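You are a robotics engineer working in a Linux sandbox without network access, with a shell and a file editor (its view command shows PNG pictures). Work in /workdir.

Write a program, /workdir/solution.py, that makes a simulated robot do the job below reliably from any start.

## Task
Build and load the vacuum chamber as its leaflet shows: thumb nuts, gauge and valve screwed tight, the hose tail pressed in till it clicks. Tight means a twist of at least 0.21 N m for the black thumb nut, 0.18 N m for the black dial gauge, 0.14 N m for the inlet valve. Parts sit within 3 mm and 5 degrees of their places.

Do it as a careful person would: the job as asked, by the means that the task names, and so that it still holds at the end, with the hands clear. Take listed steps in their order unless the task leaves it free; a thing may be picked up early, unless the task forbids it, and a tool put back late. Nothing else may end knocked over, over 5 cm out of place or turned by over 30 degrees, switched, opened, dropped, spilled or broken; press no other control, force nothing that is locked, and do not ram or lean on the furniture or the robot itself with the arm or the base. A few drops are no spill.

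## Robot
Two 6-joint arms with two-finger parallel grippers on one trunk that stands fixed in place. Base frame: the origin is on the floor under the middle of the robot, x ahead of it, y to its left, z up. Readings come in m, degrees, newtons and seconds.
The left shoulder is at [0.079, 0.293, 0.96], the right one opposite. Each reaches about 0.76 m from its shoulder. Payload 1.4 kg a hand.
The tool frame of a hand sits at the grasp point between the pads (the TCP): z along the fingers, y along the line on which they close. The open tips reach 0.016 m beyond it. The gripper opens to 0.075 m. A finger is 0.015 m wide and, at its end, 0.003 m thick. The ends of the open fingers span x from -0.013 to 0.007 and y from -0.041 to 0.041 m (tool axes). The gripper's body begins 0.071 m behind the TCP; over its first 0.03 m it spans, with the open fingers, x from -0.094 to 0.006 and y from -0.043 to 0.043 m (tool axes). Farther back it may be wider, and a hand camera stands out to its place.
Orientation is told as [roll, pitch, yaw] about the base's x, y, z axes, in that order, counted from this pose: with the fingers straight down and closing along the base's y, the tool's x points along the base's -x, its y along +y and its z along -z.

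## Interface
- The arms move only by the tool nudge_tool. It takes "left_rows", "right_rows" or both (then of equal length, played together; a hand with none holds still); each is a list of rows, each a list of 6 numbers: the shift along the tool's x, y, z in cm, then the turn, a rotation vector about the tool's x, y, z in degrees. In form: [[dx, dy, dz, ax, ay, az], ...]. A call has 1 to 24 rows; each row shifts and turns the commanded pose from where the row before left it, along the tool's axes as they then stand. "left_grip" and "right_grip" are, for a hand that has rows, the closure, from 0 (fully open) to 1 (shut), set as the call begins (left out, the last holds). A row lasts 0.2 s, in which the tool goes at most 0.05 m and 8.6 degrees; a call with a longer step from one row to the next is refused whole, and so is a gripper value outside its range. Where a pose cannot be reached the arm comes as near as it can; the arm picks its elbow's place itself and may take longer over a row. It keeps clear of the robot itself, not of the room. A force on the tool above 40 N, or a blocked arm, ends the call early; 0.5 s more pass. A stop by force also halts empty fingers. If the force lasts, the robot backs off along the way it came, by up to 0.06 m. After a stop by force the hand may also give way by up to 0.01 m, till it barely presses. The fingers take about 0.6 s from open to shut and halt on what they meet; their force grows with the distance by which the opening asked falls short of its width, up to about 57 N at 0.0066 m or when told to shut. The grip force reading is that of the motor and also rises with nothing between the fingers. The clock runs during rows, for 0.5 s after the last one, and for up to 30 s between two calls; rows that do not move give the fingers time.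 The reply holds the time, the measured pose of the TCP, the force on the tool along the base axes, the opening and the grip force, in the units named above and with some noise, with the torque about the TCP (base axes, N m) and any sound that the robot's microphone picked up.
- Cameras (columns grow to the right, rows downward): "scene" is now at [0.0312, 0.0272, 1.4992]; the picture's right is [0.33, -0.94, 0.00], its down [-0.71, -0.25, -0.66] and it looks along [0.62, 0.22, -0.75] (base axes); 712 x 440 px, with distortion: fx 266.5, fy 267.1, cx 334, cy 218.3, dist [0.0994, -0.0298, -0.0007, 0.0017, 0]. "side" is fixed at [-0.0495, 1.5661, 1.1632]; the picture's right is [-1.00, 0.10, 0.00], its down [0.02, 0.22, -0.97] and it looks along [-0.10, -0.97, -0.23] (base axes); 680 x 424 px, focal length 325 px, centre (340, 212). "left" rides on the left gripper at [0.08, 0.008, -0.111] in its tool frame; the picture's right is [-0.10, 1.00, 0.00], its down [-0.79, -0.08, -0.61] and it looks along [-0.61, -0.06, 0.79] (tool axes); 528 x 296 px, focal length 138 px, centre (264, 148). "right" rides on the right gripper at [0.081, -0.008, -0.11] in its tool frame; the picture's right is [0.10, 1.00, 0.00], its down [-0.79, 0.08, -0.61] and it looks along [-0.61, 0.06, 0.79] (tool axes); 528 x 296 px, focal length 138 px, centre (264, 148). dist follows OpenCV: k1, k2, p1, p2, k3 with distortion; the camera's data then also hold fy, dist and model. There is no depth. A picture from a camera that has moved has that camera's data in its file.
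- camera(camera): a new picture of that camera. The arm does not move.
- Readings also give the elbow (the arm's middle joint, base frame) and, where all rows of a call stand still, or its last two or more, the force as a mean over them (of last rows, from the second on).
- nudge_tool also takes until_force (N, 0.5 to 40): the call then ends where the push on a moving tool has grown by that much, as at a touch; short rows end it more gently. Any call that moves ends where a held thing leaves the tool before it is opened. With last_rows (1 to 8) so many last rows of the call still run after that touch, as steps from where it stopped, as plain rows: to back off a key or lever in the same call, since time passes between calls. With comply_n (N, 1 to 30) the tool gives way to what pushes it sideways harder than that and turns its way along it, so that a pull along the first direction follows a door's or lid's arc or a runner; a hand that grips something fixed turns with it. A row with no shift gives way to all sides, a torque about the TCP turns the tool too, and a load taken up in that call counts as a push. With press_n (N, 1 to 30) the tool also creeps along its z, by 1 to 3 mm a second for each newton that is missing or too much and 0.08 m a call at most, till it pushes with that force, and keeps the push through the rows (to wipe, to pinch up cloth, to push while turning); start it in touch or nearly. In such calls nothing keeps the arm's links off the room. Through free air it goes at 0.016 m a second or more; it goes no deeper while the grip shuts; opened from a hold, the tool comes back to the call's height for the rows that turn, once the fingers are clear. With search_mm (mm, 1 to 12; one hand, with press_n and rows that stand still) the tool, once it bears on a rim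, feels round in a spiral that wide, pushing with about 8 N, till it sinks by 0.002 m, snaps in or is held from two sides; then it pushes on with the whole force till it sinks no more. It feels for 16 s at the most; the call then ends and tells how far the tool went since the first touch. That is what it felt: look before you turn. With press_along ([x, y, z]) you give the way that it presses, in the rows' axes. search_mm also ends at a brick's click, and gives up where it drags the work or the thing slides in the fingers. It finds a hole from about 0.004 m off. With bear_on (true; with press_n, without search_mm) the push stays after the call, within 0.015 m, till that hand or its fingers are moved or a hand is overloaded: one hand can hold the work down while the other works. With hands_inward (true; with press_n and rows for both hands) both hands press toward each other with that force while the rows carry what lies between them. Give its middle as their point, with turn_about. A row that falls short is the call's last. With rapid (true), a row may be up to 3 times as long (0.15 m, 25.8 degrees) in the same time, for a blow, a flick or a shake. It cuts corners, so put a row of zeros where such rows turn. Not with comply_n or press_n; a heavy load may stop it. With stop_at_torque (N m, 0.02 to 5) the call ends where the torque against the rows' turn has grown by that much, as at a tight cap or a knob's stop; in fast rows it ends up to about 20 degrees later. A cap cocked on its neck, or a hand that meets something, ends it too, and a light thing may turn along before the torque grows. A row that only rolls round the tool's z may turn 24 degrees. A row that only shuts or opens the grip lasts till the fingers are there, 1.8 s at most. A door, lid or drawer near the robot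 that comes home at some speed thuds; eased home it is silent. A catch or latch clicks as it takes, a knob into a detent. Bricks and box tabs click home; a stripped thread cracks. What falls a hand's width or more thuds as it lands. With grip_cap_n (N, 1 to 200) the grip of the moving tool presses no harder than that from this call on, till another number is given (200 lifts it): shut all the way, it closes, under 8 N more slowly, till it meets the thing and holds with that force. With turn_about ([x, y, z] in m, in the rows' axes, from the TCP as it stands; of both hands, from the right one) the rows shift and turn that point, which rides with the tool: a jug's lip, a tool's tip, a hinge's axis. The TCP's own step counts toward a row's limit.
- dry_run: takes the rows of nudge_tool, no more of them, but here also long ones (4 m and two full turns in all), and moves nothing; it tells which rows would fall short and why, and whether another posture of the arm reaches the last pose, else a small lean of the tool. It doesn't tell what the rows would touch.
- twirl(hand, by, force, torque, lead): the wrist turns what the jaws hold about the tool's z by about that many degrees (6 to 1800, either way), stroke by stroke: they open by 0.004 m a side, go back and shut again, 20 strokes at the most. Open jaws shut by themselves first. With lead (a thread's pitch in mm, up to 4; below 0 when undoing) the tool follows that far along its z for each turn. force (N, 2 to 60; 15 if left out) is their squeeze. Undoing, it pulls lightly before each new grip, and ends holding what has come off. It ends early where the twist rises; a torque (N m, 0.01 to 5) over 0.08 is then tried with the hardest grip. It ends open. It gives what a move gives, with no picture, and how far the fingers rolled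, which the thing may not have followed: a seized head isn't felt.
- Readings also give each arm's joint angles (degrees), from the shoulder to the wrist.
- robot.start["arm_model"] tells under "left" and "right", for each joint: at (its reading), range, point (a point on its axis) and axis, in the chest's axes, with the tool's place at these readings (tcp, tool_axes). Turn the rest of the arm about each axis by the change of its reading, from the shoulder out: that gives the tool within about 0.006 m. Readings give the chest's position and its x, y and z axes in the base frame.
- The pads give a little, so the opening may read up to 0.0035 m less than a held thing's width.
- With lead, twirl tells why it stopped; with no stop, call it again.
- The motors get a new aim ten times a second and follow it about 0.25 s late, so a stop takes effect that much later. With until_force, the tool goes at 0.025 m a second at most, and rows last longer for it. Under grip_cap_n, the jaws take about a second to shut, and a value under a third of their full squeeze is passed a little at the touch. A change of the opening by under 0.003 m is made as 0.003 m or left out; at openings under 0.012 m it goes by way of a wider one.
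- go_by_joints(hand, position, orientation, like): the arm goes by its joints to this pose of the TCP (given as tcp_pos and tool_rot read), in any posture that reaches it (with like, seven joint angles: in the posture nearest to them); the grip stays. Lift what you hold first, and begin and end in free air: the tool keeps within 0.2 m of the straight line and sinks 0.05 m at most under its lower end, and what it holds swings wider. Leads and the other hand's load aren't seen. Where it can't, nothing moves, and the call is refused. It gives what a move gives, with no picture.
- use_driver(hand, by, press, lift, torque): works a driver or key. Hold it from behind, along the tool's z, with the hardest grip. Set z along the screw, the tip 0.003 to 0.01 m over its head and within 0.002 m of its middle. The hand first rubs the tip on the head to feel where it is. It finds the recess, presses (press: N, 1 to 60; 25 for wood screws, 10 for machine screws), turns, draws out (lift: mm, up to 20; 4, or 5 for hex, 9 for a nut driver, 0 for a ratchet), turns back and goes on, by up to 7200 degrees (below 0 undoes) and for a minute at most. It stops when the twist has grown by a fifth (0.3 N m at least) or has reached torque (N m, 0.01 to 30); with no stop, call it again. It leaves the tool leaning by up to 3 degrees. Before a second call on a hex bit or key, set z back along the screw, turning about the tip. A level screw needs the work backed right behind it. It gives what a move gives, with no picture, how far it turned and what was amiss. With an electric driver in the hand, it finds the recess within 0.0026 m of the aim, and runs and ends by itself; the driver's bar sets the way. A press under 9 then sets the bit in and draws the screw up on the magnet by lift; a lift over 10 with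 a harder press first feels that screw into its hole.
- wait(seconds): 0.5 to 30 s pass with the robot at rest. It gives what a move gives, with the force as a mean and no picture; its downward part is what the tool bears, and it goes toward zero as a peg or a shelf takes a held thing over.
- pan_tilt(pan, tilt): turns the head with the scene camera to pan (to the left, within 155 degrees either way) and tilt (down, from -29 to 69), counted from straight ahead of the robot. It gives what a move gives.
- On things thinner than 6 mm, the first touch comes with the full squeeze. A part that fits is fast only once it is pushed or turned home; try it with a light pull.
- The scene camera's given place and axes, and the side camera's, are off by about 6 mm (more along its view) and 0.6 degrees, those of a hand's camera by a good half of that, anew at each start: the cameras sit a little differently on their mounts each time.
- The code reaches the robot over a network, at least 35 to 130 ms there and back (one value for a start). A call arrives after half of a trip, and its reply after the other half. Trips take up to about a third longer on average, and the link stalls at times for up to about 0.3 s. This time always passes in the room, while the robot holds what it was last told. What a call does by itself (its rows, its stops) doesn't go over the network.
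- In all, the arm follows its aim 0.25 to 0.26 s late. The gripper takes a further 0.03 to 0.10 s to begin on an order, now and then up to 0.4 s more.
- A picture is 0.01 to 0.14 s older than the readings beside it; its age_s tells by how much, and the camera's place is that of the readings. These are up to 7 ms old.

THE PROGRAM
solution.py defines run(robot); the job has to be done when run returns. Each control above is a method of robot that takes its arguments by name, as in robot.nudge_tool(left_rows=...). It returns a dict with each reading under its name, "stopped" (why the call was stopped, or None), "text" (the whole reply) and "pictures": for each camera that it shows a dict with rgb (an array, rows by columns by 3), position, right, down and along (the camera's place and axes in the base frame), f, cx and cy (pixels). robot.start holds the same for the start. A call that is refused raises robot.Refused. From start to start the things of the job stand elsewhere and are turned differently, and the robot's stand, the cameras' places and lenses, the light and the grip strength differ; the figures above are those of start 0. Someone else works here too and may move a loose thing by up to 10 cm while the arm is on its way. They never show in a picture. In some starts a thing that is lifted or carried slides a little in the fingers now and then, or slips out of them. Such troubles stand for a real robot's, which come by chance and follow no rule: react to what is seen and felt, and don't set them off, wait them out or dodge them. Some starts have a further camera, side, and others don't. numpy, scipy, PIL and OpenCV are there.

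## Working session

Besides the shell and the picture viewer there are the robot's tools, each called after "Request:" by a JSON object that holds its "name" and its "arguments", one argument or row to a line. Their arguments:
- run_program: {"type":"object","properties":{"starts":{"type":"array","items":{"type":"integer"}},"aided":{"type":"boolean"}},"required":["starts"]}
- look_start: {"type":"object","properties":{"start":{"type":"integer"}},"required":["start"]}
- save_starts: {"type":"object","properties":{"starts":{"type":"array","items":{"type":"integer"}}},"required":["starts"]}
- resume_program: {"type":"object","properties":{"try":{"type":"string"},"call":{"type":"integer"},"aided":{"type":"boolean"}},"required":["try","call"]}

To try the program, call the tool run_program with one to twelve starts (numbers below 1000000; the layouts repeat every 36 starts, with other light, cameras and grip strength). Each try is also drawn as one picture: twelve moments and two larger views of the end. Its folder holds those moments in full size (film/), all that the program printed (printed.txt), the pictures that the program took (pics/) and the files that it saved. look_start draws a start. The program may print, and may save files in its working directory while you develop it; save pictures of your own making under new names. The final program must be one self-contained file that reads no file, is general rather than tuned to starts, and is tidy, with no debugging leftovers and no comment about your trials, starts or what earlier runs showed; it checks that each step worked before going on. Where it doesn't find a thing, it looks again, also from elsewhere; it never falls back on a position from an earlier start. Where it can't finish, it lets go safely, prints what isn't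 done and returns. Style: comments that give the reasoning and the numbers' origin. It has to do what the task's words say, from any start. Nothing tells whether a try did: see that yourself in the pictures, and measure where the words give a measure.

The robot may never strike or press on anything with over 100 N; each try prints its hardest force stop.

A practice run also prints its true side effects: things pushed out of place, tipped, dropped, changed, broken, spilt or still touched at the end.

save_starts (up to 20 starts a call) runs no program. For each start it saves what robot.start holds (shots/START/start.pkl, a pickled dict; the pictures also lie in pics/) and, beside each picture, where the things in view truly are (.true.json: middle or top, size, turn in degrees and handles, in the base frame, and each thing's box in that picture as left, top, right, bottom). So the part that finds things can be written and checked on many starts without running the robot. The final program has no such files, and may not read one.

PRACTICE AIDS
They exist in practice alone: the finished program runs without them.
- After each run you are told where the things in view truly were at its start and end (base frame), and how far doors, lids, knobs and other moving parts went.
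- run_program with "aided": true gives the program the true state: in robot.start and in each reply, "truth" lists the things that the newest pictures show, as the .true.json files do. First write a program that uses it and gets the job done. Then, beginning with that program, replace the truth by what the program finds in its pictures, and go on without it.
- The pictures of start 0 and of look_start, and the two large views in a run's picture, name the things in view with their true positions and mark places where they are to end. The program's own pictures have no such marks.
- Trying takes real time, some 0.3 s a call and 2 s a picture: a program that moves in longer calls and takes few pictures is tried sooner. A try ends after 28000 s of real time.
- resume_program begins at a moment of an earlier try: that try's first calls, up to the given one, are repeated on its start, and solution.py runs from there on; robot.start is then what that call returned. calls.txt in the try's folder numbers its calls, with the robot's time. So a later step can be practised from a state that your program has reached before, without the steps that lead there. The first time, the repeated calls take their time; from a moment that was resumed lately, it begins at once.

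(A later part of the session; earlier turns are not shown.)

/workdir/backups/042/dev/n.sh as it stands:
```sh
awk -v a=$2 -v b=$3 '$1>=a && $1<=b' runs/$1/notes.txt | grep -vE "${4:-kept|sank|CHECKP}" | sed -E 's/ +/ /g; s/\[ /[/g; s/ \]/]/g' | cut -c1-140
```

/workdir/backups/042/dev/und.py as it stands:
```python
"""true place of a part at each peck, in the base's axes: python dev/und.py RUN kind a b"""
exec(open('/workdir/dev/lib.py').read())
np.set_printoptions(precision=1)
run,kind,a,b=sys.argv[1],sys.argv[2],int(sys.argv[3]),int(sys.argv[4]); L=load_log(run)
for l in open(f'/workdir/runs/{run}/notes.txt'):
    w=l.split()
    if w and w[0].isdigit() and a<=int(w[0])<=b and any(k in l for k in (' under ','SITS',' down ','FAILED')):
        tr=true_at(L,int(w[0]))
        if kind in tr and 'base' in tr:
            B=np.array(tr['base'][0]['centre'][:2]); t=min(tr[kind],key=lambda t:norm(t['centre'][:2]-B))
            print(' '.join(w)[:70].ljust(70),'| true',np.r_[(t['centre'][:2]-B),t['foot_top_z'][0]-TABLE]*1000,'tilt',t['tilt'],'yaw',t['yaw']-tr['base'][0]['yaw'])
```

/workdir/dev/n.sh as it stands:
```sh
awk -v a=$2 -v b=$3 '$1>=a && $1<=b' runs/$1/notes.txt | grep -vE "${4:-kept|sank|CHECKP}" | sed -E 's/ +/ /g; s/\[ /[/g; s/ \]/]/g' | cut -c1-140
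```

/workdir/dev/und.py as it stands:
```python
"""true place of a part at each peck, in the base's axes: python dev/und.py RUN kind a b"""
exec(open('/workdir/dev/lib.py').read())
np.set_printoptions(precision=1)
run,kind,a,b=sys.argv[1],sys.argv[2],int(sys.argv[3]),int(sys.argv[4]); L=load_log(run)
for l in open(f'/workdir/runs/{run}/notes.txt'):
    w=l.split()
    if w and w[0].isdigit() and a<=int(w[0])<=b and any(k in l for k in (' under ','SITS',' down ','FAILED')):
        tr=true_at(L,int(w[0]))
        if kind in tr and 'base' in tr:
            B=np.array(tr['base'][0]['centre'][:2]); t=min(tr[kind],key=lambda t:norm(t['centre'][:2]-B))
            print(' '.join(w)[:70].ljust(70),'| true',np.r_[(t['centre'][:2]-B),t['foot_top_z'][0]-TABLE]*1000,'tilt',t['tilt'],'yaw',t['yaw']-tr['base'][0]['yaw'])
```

```bash
cd /workdir && sed -n '175,378p' src/d_arm.py | sed -n '/def rise/,/def /p'; bash dev/n.sh 042_start38 380 720 | grep -E "PLAN lid|BASE"; python dev/und.py 042_start38 lid 405 720 | cut -c1-110 | sed -E 's/ +/ /g' | head -30;  bash dev/n.sh 042_start38 415 445 "stops so|jogged|sank|kept|candidate|CHECKP" | head -22; grep " BASE" runs/042_start38/notes.txt
```

```text
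    def rise(self, by):
        """Straight up, as far as the arm reaches. Far out the shoulder sticks hardest, so the height is checked."""
        goal = shifted(self.tool, by * EZ)
        for extra in (0, 2 * MM, 6 * MM):
            path = self.line(shifted(goal, extra * EZ))
            path = path[np.cumprod(self.room(path) > min(0, self.room(path[0]) - DEG)) > 0]
            if len(path) > 1 and goal[2, 3] - self.tool[2, 3] > min(5 * MM, by / 3):
                self.follow(self.timed(path, max(0.008, by / 12)))

    def rest(self, rows=1):
 404 PLAN lid right 2.80 42.00 26.00
 669 PLAN lid right 1.81 36.00 26.00
429 under -1.34 at [ 0.23 -0.09 -0.15] [1.15 0.02] | true [ 2. -11. 160.] tilt 0 yaw -358
440 under -1.82 at [-0.34 -0.01 -0.02] [-0.24 0.25] | true [ -1. -10. 159.] tilt 1 yaw -357
448 under -1.86 at [-0.66 -0.32 -0.24] [-0.29 -0.58] | true [ 0. -11. 159.] tilt 1 yaw -358
457 under 0.20 at [-0.25 -0.32 0.36] [ 0.96 -0.41] | true [ 1. -11. 160.] tilt 0 yaw -357
467 under -1.01 at [ 0.19 0.47 -0.17] [-0.27 0.77] | true [ 3. -11. 160.] tilt 0 yaw -358
487 under -0.69 at [-0.83 -0.23 -0.12] [-1.38 0.57] | true [ -1. -11. 160.] tilt 1 yaw -357
494 under -0.53 at [-0.17 -0.13 0.23] [ 0.21 -0.19] | true [ 0. -10. 160.] tilt 0 yaw -357
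504 under -0.67 at [ 0.14 0.19 -0.21] [0.29 0.34] | true [ 1. -11. 160.] tilt 0 yaw -357
511 under -1.16 at [-0.83 0.17 -0.08] [-0.86 0.52] | true [ -2. -9. 160.] tilt 1 yaw -357
515 FAILED the lid does not go into its seat | true [ 0. -8. 167.] tilt 1 yaw -356
533 under -3.20 at [-0.19 -0.06 0.09] [0.04 0.43] | true [ 0. -10. 158.] tilt 2 yaw -357
544 under -3.22 at [ 0.05 -0.63 -0.46] [-0.08 0.2 ] | true [ -1. -10. 159.] tilt 2 yaw -357
562 under -3.69 at [-0.84 1.09 0.1 ] [-0.12 1. ] | true [ 1. -11. 158.] tilt 2 yaw -358
574 under -3.13 at [-0.73 0.5 -0.3 ] [-0.99 1.36] | true [ -1. -10. 158.] tilt 2 yaw -358
588 under -2.32 at [ 1.06 -0.97 0.76] [ 0.73 -0.33] | true [ 1. -11. 159.] tilt 2 yaw -357
603 under -2.42 at [0.03 0.14 0.17] [0.44 0.15] | true [ 1. -10. 158.] tilt 2 yaw -357
614 under -1.17 at [ 0.26 -0.09 0.03] [ 0.45 -0.05] | true [ 1. -11. 158.] tilt 2 yaw -357
625 under -1.22 at [-1.55 -0.7 0.22] [-0.89 -1.1 ] | true [ -1. -11. 159.] tilt 1 yaw -357
653 under -0.58 at [ 2.14 -1.17 1.08] [ 3.54 -2.18] | true [ 3. -12. 160.] tilt 1 yaw -357
657 FAILED the lid does not go into its seat | true [ -2. -9. 165.] tilt 2 yaw -357
699 under 0.55 at [-0.08 0.24 0.01] [0.5 0.3] | true [ 0. -13. 157.] tilt 1 yaw -1.0
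712 under -0.07 at [-0.01 -0.27 -0.04] [0.56 0.44] | true [ 1. -13. 159.] tilt 0 yaw -1.0
 415 watch 3.66 False [-38.29 206.74 61.45]
 417 anchor right [0.86 0.29 5.32] [0.71 0.14 0.05] 0.74 0.50
 417 held [0.38 0.09 0.18] [-0.42 -0.2 0.17] 0.48 0.38 0.69 26.60
 420 anchor right [0.35 0.3 6.04] [0.78 0.44 -0.2] 0.82 0.49
 420 anchor left [0.47 -1.97 0.53] [-0. 0.34 0.09] 0.79 0.20
 420 held [-0.57 -0.08 0.17] [-0.51 1.19 1.03] 0.43 0.30 0.84 26.60
 420 miss [1.52 -0.73] -1.38 askew 0.93 above 10.86
 424 anchor right [0.59 0.15 4.92] [0.75 0.18 -0.02] 0.82 0.49
 424 anchor left [0.55 -2.52 -0.29] [-0.36 0.29 0.07] 0.87 0.19
 424 held [0.33 0.08 -0.15] [0.15 -0.29 -0.39] 0.45 0.45 0.82 26.60
 424 miss [-0.43 0.51] 0.16 askew 0.53 above 6.29
 429 under -1.34 at [0.23 -0.09 -0.15] [1.15 0.02]
 432 anchor right [-0.46 1.51 5.43] [0.77 0.47 -0.07] 0.80 0.48
 432 anchor left [0.42 -1.85 0.67] [0.03 0.33 0.08] 0.86 0.19
 432 held [1.85 -0.26 0.24] [-0.25 1.16 -0.05] 0.48 0.34 0.82 26.60
 432 miss [-2.79 0.87] 0.18 askew 1.10 above 4.58
 440 under -1.82 at [-0.34 -0.01 -0.02] [-0.24 0.25]
 443 anchor right [-0.3 1.28 5.14] [0.75 0.27 0.04] 0.79 0.50
 443 anchor left [0.45 -1.62 0.77] [0.07 0.32 0.08] 0.84 0.19
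 443 held [-1.31 0.3 -0.49] [0.12 -0.34 0.89] 0.49 0.39 0.84 26.60
 443 miss [0.98 -1.86] -0.91 askew 1.68 above 5.71
 106 BASE [462.6  90.1 739.7] yaw -178.2 tilt 0.1 [461.8  93.2 743.5] yaw 178.6 tilt 1.0 0.76
```

```bash
cd /workdir && ls && wc -l src/*.py && ls runs | tail -12
```

```text
backups
build.py
dev
keep
pics
runs
shots
solution.py
src
start0
   184 src/a_geometry.py
   164 src/b_shapes.py
   221 src/c_vision.py
   381 src/d_arm.py
   157 src/e_calibration.py
   180 src/f_parts.py
   148 src/g_finding.py
   146 src/h_planning.py
   246 src/i_cell.py
   192 src/ib_seeking.py
   136 src/j_grips.py
   386 src/k_handling.py
   241 src/l_arranging.py
   213 src/m_screwing.py
   224 src/n_job.py
  3219 total
040_start22
040_start3
041_start13
042_start36
042_start37
042_start38
042_start40
042_start43
042_start49
042_start57
042_start59
fake
```

```bash
cd /workdir && cat src/l_arranging.py src/ib_seeking.py
```

```text
# ---------------------------------------------------------------------------
# Arranging the table. The arms can circle a screw only within about 0.52 m of their
# shoulders, so the base is drawn near first, and parts in its way are set aside.
# ---------------------------------------------------------------------------

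BASE_RADIUS = 88 * MM
DRAG_ROOM = 5 * MM  # between the open fingers and the base's spigot
BOTHER = {"nut": 1.0, "cradle": 1.0, "sinker": 1.0, "tube": 3.0}  # of setting a part aside; the rest stay put


def segment_distance(points, start, ends):
    """The least level distance of any of the points from each way from `start` to one of `ends`."""
    ways, points = (ends - start)[:, None, :2], (points - start)[:, :2]
    share = np.clip(np.sum(points * ways, -1) / (np.sum(ways * ways, -1) + 1e-12), 0, 1)
    return norm(points - share[..., None] * ways).min(1)


class Arranging(Handling):
    def free_spots(self, thing, arms, reserved):
        """Places on the table for a part, roomy and handy for these arms, best first."""
        size = norm(thing.size) / 2 + 5 * MM if toppled(thing.T) else norm(thing.corners[:, :2]).max()
        nearest = max(self.front + size + 0.01, 0.29)  # any nearer, the hand meets the trunk
        spots = grid(np.arange(nearest, 0.68, 0.01), np.arange(-0.3, self.left_end - size, 0.01), TABLE)
        room = np.min([t.shadow_distance(spots) - 0.2 * t.bounds[1][2]
                       for t in self.standing([thing]) + reserved], 0) - size
        cost = (0.02 / np.clip(room, 1e-6, 0.05)) ** 2 + norm(spots - thing.T[:3, 3]) / 0.25
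        cost += np.max([(np.abs(reach_to(arm, spots) - 0.38) / 0.17) ** 3 for arm in arms], 0)
        return (spot for _, spot in cheapest(spots, np.where(room > 6 * MM, cost, np.inf), 0.04))

    def put_down(self, arm, T):
        way = upright_ways(arm, T @ inverse(arm.in_hand), LIFT)
        self.make_room(arm, way)
        self.go(arm, way[-1], 0.02)
        arm.move(arm.hover(T, 8 * MM))
        arm.swing_to(T[2, 3] + 3 * MM)
        arm.dip(T[2, 3] - 4 * MM)
        self.let_go(arm, shifted(T, (arm.part - T)[:3, 3] * [1, 1, 0]), LIFT + 10 * MM, SIDE_ROOM)

    def lay_by(self, arm):
        """Put the held part down wherever this grip allows."""
        thing, fall = arm.held, 0 if arm.grasp.rough else max(MM - arm.grasp.tip, 0)  # the fingertips may reach under it
        for spot, rest in itertools.product(itertools.islice(self.free_spots(thing, [arm], []), 8), thing.rests()):
            end = thing.laid_out(rest, spot + fall * EZ, every=True), LIFT, SIDE_ROOM, self.standing()
            plan = best_plan([arm], thing, [end], [arm.grasp])
            if plan.arm:
                self.put_down(arm, plan.poses[0])
                thing.T = lifted(thing.T, -fall)
                return
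        raise Failed(f"no free place for the {thing.kind}")

    def set_aside(self, thing, reserved=(), onward=()):
        """Move a loose part to a free place, from where it is easy to take on to the `onward` end.

        A toppled part is righted on the way; failing that, it is laid so that it can be righted next.
        """
        here, moves, rests = self.on_table(thing), [], thing.rests()
        arm = best_plan(self.arms, thing, [here]).arm
        if not arm:
            return self.draw_out(thing)
        arms = [arm] + [best_plan(self.arms, thing, [end]).arm or arm for end in onward]
        own = int(np.argmax([max(rest[2] @ T[2, :3] for T in thing.alike(thing.T)) for rest in rests]))
        rests = rests[own if thing.kind in STEMMED else 0:own + 1]
        for spot in itertools.islice(self.free_spots(thing, arms, list(reserved)), 8):
            for rank, rest in enumerate(rests):
                unfinished = (tilt_of(rest) / (25 * DEG)) ** 2
                if any(cost < unfinished + 3 for cost, _ in moves):
                    continue
                better = [U for other in rests[:rank] for T in thing.laid_out(other, spot, every=True)
                          for U in (thing.alike(T) if thing.symmetry else [T])]
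                ends = [(better, LIFT, SIDE_ROOM, self.standing([thing]))] if better else onward
                for T in thing.laid_out(rest, spot):
                    poses, *there = self.on_table(thing, T)
                    plan = best_plan(self.arms, thing, [here, (thing.alike(T) if thing.symmetry else poses, *there)])
                    if plan.arm:
                        then = best_plan(self.arms, thing, [(poses, *there), *ends]).cost
                        then = then if rest is rests[-1] else min(then, 12)  # a better rest is a gain in any case
                        moves.append((plan.cost + then + unfinished * self.random.uniform(1, 1.2), plan))
            cost, plan = min(moves, key=lambda move: move[0], default=(np.inf, None))
            if cost < np.inf:
                note("ASIDE", thing.kind, plan.arm.side, plan.cost, cost, plan.grip.lean / DEG, fmt(thing.T), fmt(plan.poses[1]))  #dev
                self.take(plan, thing)
                self.put_down(plan.arm, plan.poses[1])
                return self.locate(thing) if plan.grip.rough else None  # it may have settled otherwise
        raise Failed(f"no free place for the {thing.kind}")

    def slides(self, thing):
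        """Level ways on which a part meets nothing, with the cost of taking it at their ends."""
        others, corners = self.standing([thing]), apply(thing.T, thing.corners) + 3 * MM * EZ
        for length, angle in itertools.product((0.04, 0.07, 0.1), np.arange(12) * 30 * DEG):
            way = length * turn(angle * EZ)[:, 0]
            gaps = np.array([[t.distance(corners + share * way, 0.01).min() for t in others]
                             for share in np.linspace(0, 1, 6)])
            if (gaps >= np.minimum(gaps[0], 0.01) - MM).all() and (corners + way)[:, 0].min() > self.front:
                yield best_plan(self.arms, thing, [self.on_table(thing, shifted(thing.T, way))]).cost + length / 0.03, way

    def strokes(self, thing, way):
        """Ways to put the shut fingertips on a part's leading edge and move them by `way`: (cost, arm, postures).

        Rolled on its side, the hand can lean lower than for any grip, and reaches 4 cm farther.
        """
        middle = apply(thing.T, thing.middle)
        edge = ((apply(thing.T, thing.corners) - middle) @ unit(way)).max()
        inset = 21 * MM if "gasket" in thing.kind else 10 * MM  # rubber clings to the table, so it is hooked by its hole
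        column = middle + unit(way) * max(edge - inset, 0) + np.outer(np.arange(60, -60, -1) * MM, EZ)
        touch = column[np.argmax(thing.distance(column, 0.02) < 12 * MM)] - 10 * MM * EZ
        for arm, lean, roll in itertools.product(self.arms, (0, 20, 40, 50, 55, 60, 64), (0, 45, -45, 90, -90)):
            out = touch - arm.chain.root
            axes = hand_axes(np.arctan2(out[1], out[0]), lean * DEG, roll * DEG)
            tools = [pose(axes, touch - FINGER_END * MM * axes[:, 2] + share * way) for share in (0, 0.5, 1)]
            q = upright_ways(arm, np.array(tools), LIFT)
            if arm.room(q).min() > DEG:
                yield Space(arm, self.standing([thing])).crowding(q, 0).max() + 8 * DEG / arm.room(q).min(), arm, q

    def draw_out(self, thing):
        """Slide a part that no hand can take to where one can, pressing on it with 3 N."""
        draws = [(cost + more, arm, q, way) for cost, way in self.slides(thing) if cost < np.inf
                 for more, arm, q in self.strokes(thing, way) if more < 15]
        if not draws or np.ptp(thing.corners @ thing.T[2, :3]) > 0.06:  # a tall part would topple
            raise Failed(f"neither hand can take the {thing.kind}")
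        cost, arm, q, way = min(draws, key=lambda draw: draw[0])
        note("DRAW", thing.kind, arm.side, cost, way * 1000, q[0, 0] / DEG)  #dev
        self.make_room(arm, q.reshape(-1, 6))
        arm.grip(0)
        self.go(arm, q[0, -1])
        arm.move(arm.hover(arm.chain.tool(q[0, 0]), 8 * MM))
        arm.dip(arm.chain.tool(q[0, 0])[2, 3] - 10 * MM)
        note("  touch", (arm.tool - arm.chain.tool(q[0, 0]))[:3, 3] * 1000)  #dev
        arm.move(shifted(arm.tool, way), 0.005, push=pushing(-2 * EZ, *[unit(way) - 3 * EZ] * 4), at=FINGER_END * MM * EZ)
        note("  drawn", (arm.tool - arm.chain.tool(q[0, 0]))[:3, 3] * 1000)  #dev
        thing.T = shifted(thing.T, way)
        arm.rest()
        arm.rise(LIFT)
        self.locate(thing)

    def in_the_way(self, thing, sites):
        """Whether the base would come too near a thing on its way to each site."""
        start = self.one("base").T[:3, 3]
        gap = segment_distance(apply(thing.T, thing.corners), start, np.vstack([start, sites])) - BASE_RADIUS
        return gap[1:] < min(12 * MM, gap[0] - 1 * MM)

    def sites(self):
        """Places for the base with their costs, the cheapest first."""
        base = self.one("base")
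        start = base.T[:3, 3]
        sites = np.vstack([start, grid(np.arange(self.front + 0.095, 0.6, 0.01), np.arange(-0.02, 0.22, 0.01), TABLE)])
        rods = sites[:, None] - start + apply(base.T, np.insert(RODS, 2, 0, axis=1) * MM)
        left, right = (reach_to(arm, rods) for arm in self.arms)
        # One arm has to circle each rod; the right one has to reach the middle with the tray's parts.
        cost = (np.maximum(np.minimum(left, right).max(1) - 0.47, 0) / 0.035) ** 2
        cost += (np.maximum(right.mean(1) - 0.53, 0) / 0.045) ** 2
        drag = 1 + norm(sites - start) / 0.15
        for thing in self.standing([base]):
            drag[self.in_the_way(thing, sites)] += BOTHER.get(thing.kind, np.inf)
        return cheapest(sites, cost + np.r_[0, drag[1:]], 0.025)

    def base_way(self, site):
        base = self.one("base")
        return [Thing("base", shifted(base.T, share * (site - base.T[:3, 3]))) for share in np.linspace(0, 1, 6)]

    def movable(self):
        """The parts that may be set aside; the nuts last, since they find room anywhere."""
        return sorted((t for t in self.things if t.kind in BOTHER), key=lambda t: (t.kind == "nut", t.T[0, 3]))

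    def homeless(self, site):
        """How many parts in the base's way would find no free place."""
        trial, count = copy.copy(self), 0
        trial.things = [copy.copy(thing) for thing in self.things]
        for thing in trial.movable():
            if trial.in_the_way(thing, site):
                spot = next(trial.free_spots(thing, [self.nearer_arm(thing)], self.base_way(site)), None)
                thing.T, count = (thing.T, count + 1) if spot is None else (flat(*spot), count)
        return count

    def clear_way(self, site):
        """Set aside what lies in the base's way, and what would be hard to take once the chamber stands at the site."""
        base, reserved = self.one("base"), self.base_way(site)
        chamber = Thing("chamber", flat(*site), [Round(86, (0, ROD_TOP))])
        for thing in self.movable():
            now, then = (best_plan(self.arms, thing, [(*self.on_table(thing)[:3], around_it)]).cost
                         for around_it in (self.standing(), self.standing([base]) + [reserved[-1], chamber]))
            if self.in_the_way(thing, site) or (then > now + 3 and list(self.free_spots(thing, self.arms, reserved))):
                self.persist(thing, lambda: self.set_aside(thing, reserved))

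    def drag_plan(self, site):
        base = self.one("base")
        way, grips, stages = site - base.T[:3, 3], grips_for("base"), self.base_way(site)
        things = [t for t in self.standing([base]) if not self.in_the_way(t, site)]
        for grip in grips:  # a pull that misses the middle twists the grip
            miss = norm(np.cross(unit(way), base.T[:3, :3] @ grip.T[:3, 3] * [1, 1, 0]))
            grip.cost = (grip.cost + miss / 0.025) * len(stages) / 2
        return best_plan(self.arms, base, [([t.T], APPROACH["base"], DRAG_ROOM, things + [t]) for t in stages], grips)

    def drag_base(self, site):
        """Slide the base by the wall of its spigot; it is too heavy to lift, and moves at about 15 N."""
        base, plan = self.one("base"), self.drag_plan(site)
        if not plan.arm:
            raise Failed("no way to draw the base near")
        note("DRAG", plan.arm.side, plan.cost, plan.grip.lean / DEG, (site - base.T[:3, 3]) * 1000, base.T[:3, :3] @ plan.grip.T[:3, 3] * 1000)  #dev
        self.reach_for(plan, base, DRAG_ROOM)
        self.close_on(plan.arm, base, plan.grip)
        try:
            self.pull(plan.arm, base, site - base.T[:3, 3])
        finally:
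            plan.arm.rest(3)
            plan.arm.grip(plan.grip.width + 2 * DRAG_ROOM)
            plan.arm.rise(APPROACH["base"])
        self.find_again(base, plan.arm, 15 * MM)

    def pull(self, arm, thing, way):
        """Go `way` in short stretches; the force is raised while the hand lags, and eased while it leads."""
        start, in_hand = arm.tool, inverse(arm.tool) @ thing.T
        middle, count = apply(in_hand, 20 * MM * EZ), int(norm(way) / 0.015) + 1
        last, push = np.zeros(6), np.r_[13 * unit(way), 0, 0, 0]
        for k in range(count):
            here, there = (shifted(start, way * share / count) for share in (k, k + 1))
            arm.follow(arm.timed(arm.line(there, here), 0.004), push=[last, push], at=middle)
            self.set_pose(thing, arm.tool @ in_hand)
            lag, twist = apply(there, middle) - apply(arm.tool, middle), turn_vector(there @ inverse(arm.tool))[2]
            note("    pull", push, lag * 1000, twist / DEG, arm.opening * 1000)  #dev
            last, push = push, push + np.r_[250 * lag[:2], 0, 0, 0, 5 * twist]
            if norm(push[:2]) > 28 or arm.opening < 1 * MM:
                raise Failed(f"the {thing.kind} does not follow the hand")

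    def measure_base(self):
        """Fit the base anew from both hands: all that follows is measured against it."""
        base, views = self.one("base"), []
        for arm in self.arms:
            out = unit((base.T[:3, 3] - arm.chain.root) * [1, 1, 0])
            axes = hand_axes(np.arctan2(out[1], out[0]), 35 * DEG)
            q = arm.chain.solve(pose(axes, base.T[:3, 3] - 0.07 * out + 0.21 * EZ))
            if arm.room(q) > 2 * DEG:
                self.make_room(arm, q[None])
                self.go(arm, q)
                views.append(self.look(arm))
        fit = self.fit(views, base, (6, 6, 1, 0.3, 0.3, 3), reaches=(5, 4, 3, 2, 1.5, 1.5))
        note("BASE", fmt(base.T), fmt(fit.T), fit.match)  #dev
        if fit.match < 0.35:
            raise Missing(base)
        self.set_pose(base, fit.T)


# ---------------------------------------------------------------------------
# Finding a part again after it has fallen or has been moved. What differs from the first
# pictures, and has its colours, tells where to look; two close pictures tell how it lies.
# ---------------------------------------------------------------------------

HUES = {**{kind: paint[0][0] for kind, (_, paint) in PAINT.items()},
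        **dict.fromkeys(("washer", "sinker", "lid"), "haze grey white"),
        "blank": "brass red", "ring": "blue grey", "nut": "black brass",
        "base": "blue grey white", "tube": "haze grey wood",
        "valve": "brass red grey", "gauge": "black white grey brass", "tail": "brass red"}


def hue_share(view, kind, pixels):
    view.shares = view.shares or colour_shares(view)
    return sample(sum(view.shares[name] for name in HUES[kind].split()), pixels) * view.usable(pixels)


def changes(view, before, places):
    """How surely the places look different in two pictures; a pixel's shift between them doesn't count."""
    now, then = sample(view.colour, view.project(places)), before.project(places)
    low, high = (sample(spread(before.colour, np.ones((3, 3))), then) for spread in (cv2.erode, cv2.dilate))
    differs = norm(np.maximum(np.maximum(low - now, now - high), 0) * [1, 2, 2])
    return np.where(before.usable(then), np.minimum(differs / 10, 1), 0.5)


def cheapest(places, costs, apart):
    """Costs and places, the cheapest first, no two nearer than `apart`."""
    costs = costs.copy()
    while costs.min() < np.inf:
        place = places[costs.argmin()]
        yield costs.min(), place
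        costs[norm(places - place) < apart] = np.inf


def reach_to(arm, points):
    return norm(points[..., :2] - arm.chain.root[:2])


class Seeking(Cell):
    def nearer_arm(self, thing):
        return min(self.arms, key=lambda arm: reach_to(arm, thing.T[:3, 3]))

    def on_floor(self, places, known):
        """The places brought to what a part would lie on there: the table, or a wide, flat thing."""
        places = places * [1, 1, 0] + TABLE * EZ
        for thing in known:
            if thing.kind in ("tray", "base", "lid", "battens"):
                plate = thing.body[0]
                over = plate.sideways(apply(inverse(thing.T), places)[..., :2]) < 0
                places[..., 2] = np.maximum(places[..., 2], over * (thing.T[2, 3] + plate.high))
        return places

    def lookouts(self):
        """Ever new pictures of the table: from the head, then from the hands."""
        yield self.look_over()
        behind = self.one("base").T[:3, 3] + 0.12 * EX  # what the chamber hides from the head
        for arm in self.arms:
            if self.watch(arm, behind + around(30, 0) * MM, pose(at=behind + EX), steep=True):
                yield self.look(arm)
        for turn_number in range(1, len(HEAD_TURNS)):
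            yield self.look_over(turn_number)
        for arm, place in itertools.product(self.arms, SURVEY[::2]):
            with contextlib.suppress(Failed):
                self.go(arm, self.posture(arm, place), 0.035)
                yield self.look(arm)

    def sightings(self, view, thing, lost_at):
        """The likeliest places of a lost part in a picture."""
        known, (low, high) = self.standing([thing]), WORKSPACE
        xs, ys = (np.arange(a, b, 3 * MM) for a, b in zip((self.front, low[1]), (high[0], self.left_end)))
        floor = self.on_floor(grid(xs, ys, 0).reshape(len(ys), len(xs), 3), known)
        places = floor + max(thing.size.min() / 2, 2 * MM) * EZ
        before = min(self.first_views, key=lambda first: norm(first.T[:3, 3] - view.T[:3, 3]))
        odds = changes(view, before, places) * hue_share(view, thing.kind, view.project(places))
        odds[odds > 0.1] *= unhidden(places[odds > 0.1], view.T[:3, 3], [(t.solids, t.T) for t in known] + view.hands)
        # A blot of the part's own size counts; a wider one is something else.
        width = thing.size.max() / 2.5 / (3 * MM)
        odds = (cv2.GaussianBlur(odds, (0, 0), width) - cv2.GaussianBlur(odds, (0, 0), 3 * width)).ravel()
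        floor = floor.reshape(-1, 3)
        costs = np.where(odds > 0.03, -odds / (1 + (norm(floor - lost_at) / 0.2) ** 2), np.inf)
        found = list(itertools.islice(cheapest(floor, costs, 0.6 * thing.size.max() + 12 * MM), 3))
        note("  sightings", [(round(cost, 2), np.round(place * 1000)) for cost, place in found])  #dev
        return [place for cost, place in found if cost < 0.4 * found[0][0]]

    def can_lie(self, thing, T, filling):
        """Whether a part, given by points that fill it, would rest on something at T, and not inside anything."""
        points, known = apply(T, filling), [t for t in self.standing([thing]) if t.kind != "unknown"]
        gaps = np.array([points[:, 2] - TABLE] + [t.distance(points, 10 * MM) for t in known])
        inside = gaps[[True] + [bool(t.solids) for t in known]].min(0) < -3 * MM
        return gaps.min() < 6 * MM and inside.mean() < 0.25

    def lying_fit(self, views, thing, place, last):
        """How a part lies near a place, if not as it did `last`: (how well that matches, its pose)."""
        def near(T, to=place, within=25 * MM + thing.size.max() / 2):
            return norm((apply(T, thing.middle) - to)[:2]) < within

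        former, filling = [last, thing.taken_from[0]], self.random.uniform(*thing.bounds, (2000, 3))
        filling = filling[thing.distance(apply(thing.T, filling), MM) < 0]
        others, starts = self.hiding(thing), list(filter(near, former))
        for rest in thing.rests() + [turn(tilt * DEG * EY) for tilt in (25, 50, 72) if thing.kind == "blank"]:
            slid = []
            for T in thing.laid_out(rest, place, 15 * DEG):
                outline = Outline(views[0], thing.solids, T, others)
                if len(outline.at) > 5:
                    shift, merit = outline.best_slide(T, 10 * MM + thing.size.max() / 3)
                    slid.append((merit, shifted(T, shift)))
            starts += [T for _, T in sorted(slid, key=lambda start: -start[0])[:4]]
        if thing.kind == "tray":  # its outline is the same either way round
            starts = [T for T in starts if T[:3, 0] @ last[:3, 0] > 0]

        def rated(T, propped):
            """Each edge found speaks for a pose and each missing one against; a propped pose needs more."""
            spread = level_spread(T, (6, 6, 6, 10, 10, 10) if propped else (5, 5, 1.5, 1, 1, 8))
            fit = Fit(views, thing.solids, T, spread, others, (7, 5, 3, 2, 1.5, 1.5)[not propped:])
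            outlines = [o for o in (Outline(view, thing.solids, fit.T, others) for view in views) if len(o.at)]
            if fit.seen < 0.3 or not outlines or not near(fit.T) or not self.can_lie(thing, fit.T, filling):
                return -np.inf, 0.0, T
            hue = np.hstack([hue_share(o.view, thing.kind, o.at + 1.5 * o.normals) for o in outlines]).mean()
            seen = sum(len(o.at) / o.whole for o in outlines) / len(views)
            match = fit.match / np.sqrt(thing.plainness) * min(hue / 0.4, 1) * min(seen / 0.4, 1)
            return (match - 0.3 - 0.1 * propped) * sum(o.weights.sum() for o in outlines), match, fit.T

        fits = [rated(T, propped) for T in starts for propped in (False, True)]
        for attempt in range(27):  # shake the best three, ever less
            T = sorted(fits, key=lambda fit: -fit[0])[attempt % 3][2] @ pose(at=thing.middle)
            shake = self.random.normal(0, np.repeat([5 * MM, 16 * DEG], 3)) * (1 - attempt / 27)
            fits.append(rated(T @ nudged(shake) @ pose(at=-thing.middle), True))
        self.all_fits = fits  #dev
        _, match, T = max(fits, key=lambda fit: fit[0])
        if not any(near(T, apply(old, thing.middle), thing.size.max() / 2) for old in former):
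            # Edges that were there from the start belong to something else.
            before = Fit(nearest_views(self.first_views, T, 3)[1:], thing.solids, T, (3, 3, 2, 1, 1, 1), reaches=(2, 1.5))
            match -= max(before.match - 0.15, 0)
        return match, T

    def keep_off(self, thing, place, radius):
        """While a part is sought, the hands stay over the height that it may have near a place."""
        height = max(15 * MM, *(np.ptp(thing.corners @ rest[2]) for rest in thing.rests()))
        room = Round((thing.size.max() / 2 + radius) / MM, (-400, height / MM))
        self.things = self.things + [Thing("unknown", flat(*place), [room])]

    def inspect(self, thing, place, last):
        """The same, from two close pictures taken across each other."""
        points, views = place + around(thing.size.max() / 2 + 10 * MM, 10 * MM), []
        nearer = min(self.arms, key=lambda arm: reach_to(arm, place))
        if norm((apply(last, thing.middle) - place)[:2]) > MM or apply(last, thing.corners)[:, 2].min() > place[2] + 15 * MM:
            thing.T = thing.laid_out(np.eye(3), place)[0]
        self.keep_off(thing, place, 15 * MM)
        for arm in (nearer, nearer, self.other(nearer), self.other(nearer)):
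            if len(views) < 2:
                with contextlib.suppress(Failed):
                    self.park(self.other(arm))
                if self.watch(arm, points, views[0].T if views else pose(at=place + EX), steep=True, sought=thing):
                    views.append(self.look(arm))
        return self.lying_fit(views, thing, place, last) if views else (0.0, last)

    def best_find(self, thing):
        """The same for the best of the places where a part may have got to."""
        last, lost_at = thing.T, self.on_floor(apply(thing.T, thing.middle), self.standing([thing]))
        best, tried, known = (0.0, last), [], self.things
        self.keep_off(thing, np.r_[lost_at[:2], TABLE], 0.1)
        self.things += [Thing("unknown", last, thing.body)] * (thing.fitted or thing.on_tray)
        sightings = (place for view in self.lookouts() for place in self.sightings(view, thing, lost_at))
        try:
            for place in itertools.chain([lost_at], sightings):
                if all(norm(place - other) > 10 * MM for other in tried[1:]):
                    best = max(best, self.inspect(thing, place, last), key=lambda found: found[0])
                    tried.append(place)
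                    note("  inspected", thing.kind, place * 1000, best[0], fmt(best[1]))  #dev
                    stayed = norm(apply(best[1], thing.middle) - apply(last, thing.middle)) < 3.5 * MM
                    if best[0] > (0.5 if stayed else 0.68 - 0.03 * len(tried)) or len(tried) > 9:
                        break
        finally:
            self.things, thing.T = known, last
        return best[0], thing.right_way_up(best[1])

    def locate(self, thing):
        """Search for a part. One that was built in counts as there unless it is plainly seen elsewhere."""
        last, (match, T) = thing.T, self.best_find(thing)
        shift = apply(T, thing.middle) - apply(last, thing.middle)
        tipped = tilt_of(inverse(T) @ last) > np.clip(6 * MM / thing.size.max(), 7 * DEG, 20 * DEG)
        as_before = abs(shift[2]) < 3.5 * MM and not tipped and not toppled(last)
        seated, thing.sought = thing.on_tray or thing.fitted, True
        if match < (0.6 if seated else 0.45) or (seated and as_before and norm(shift) < 3.5 * MM):
            return
        thing.on_tray = thing.fitted = False
        if as_before:
            self.set_pose(thing, T)
        else:
            thing.T = T
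```

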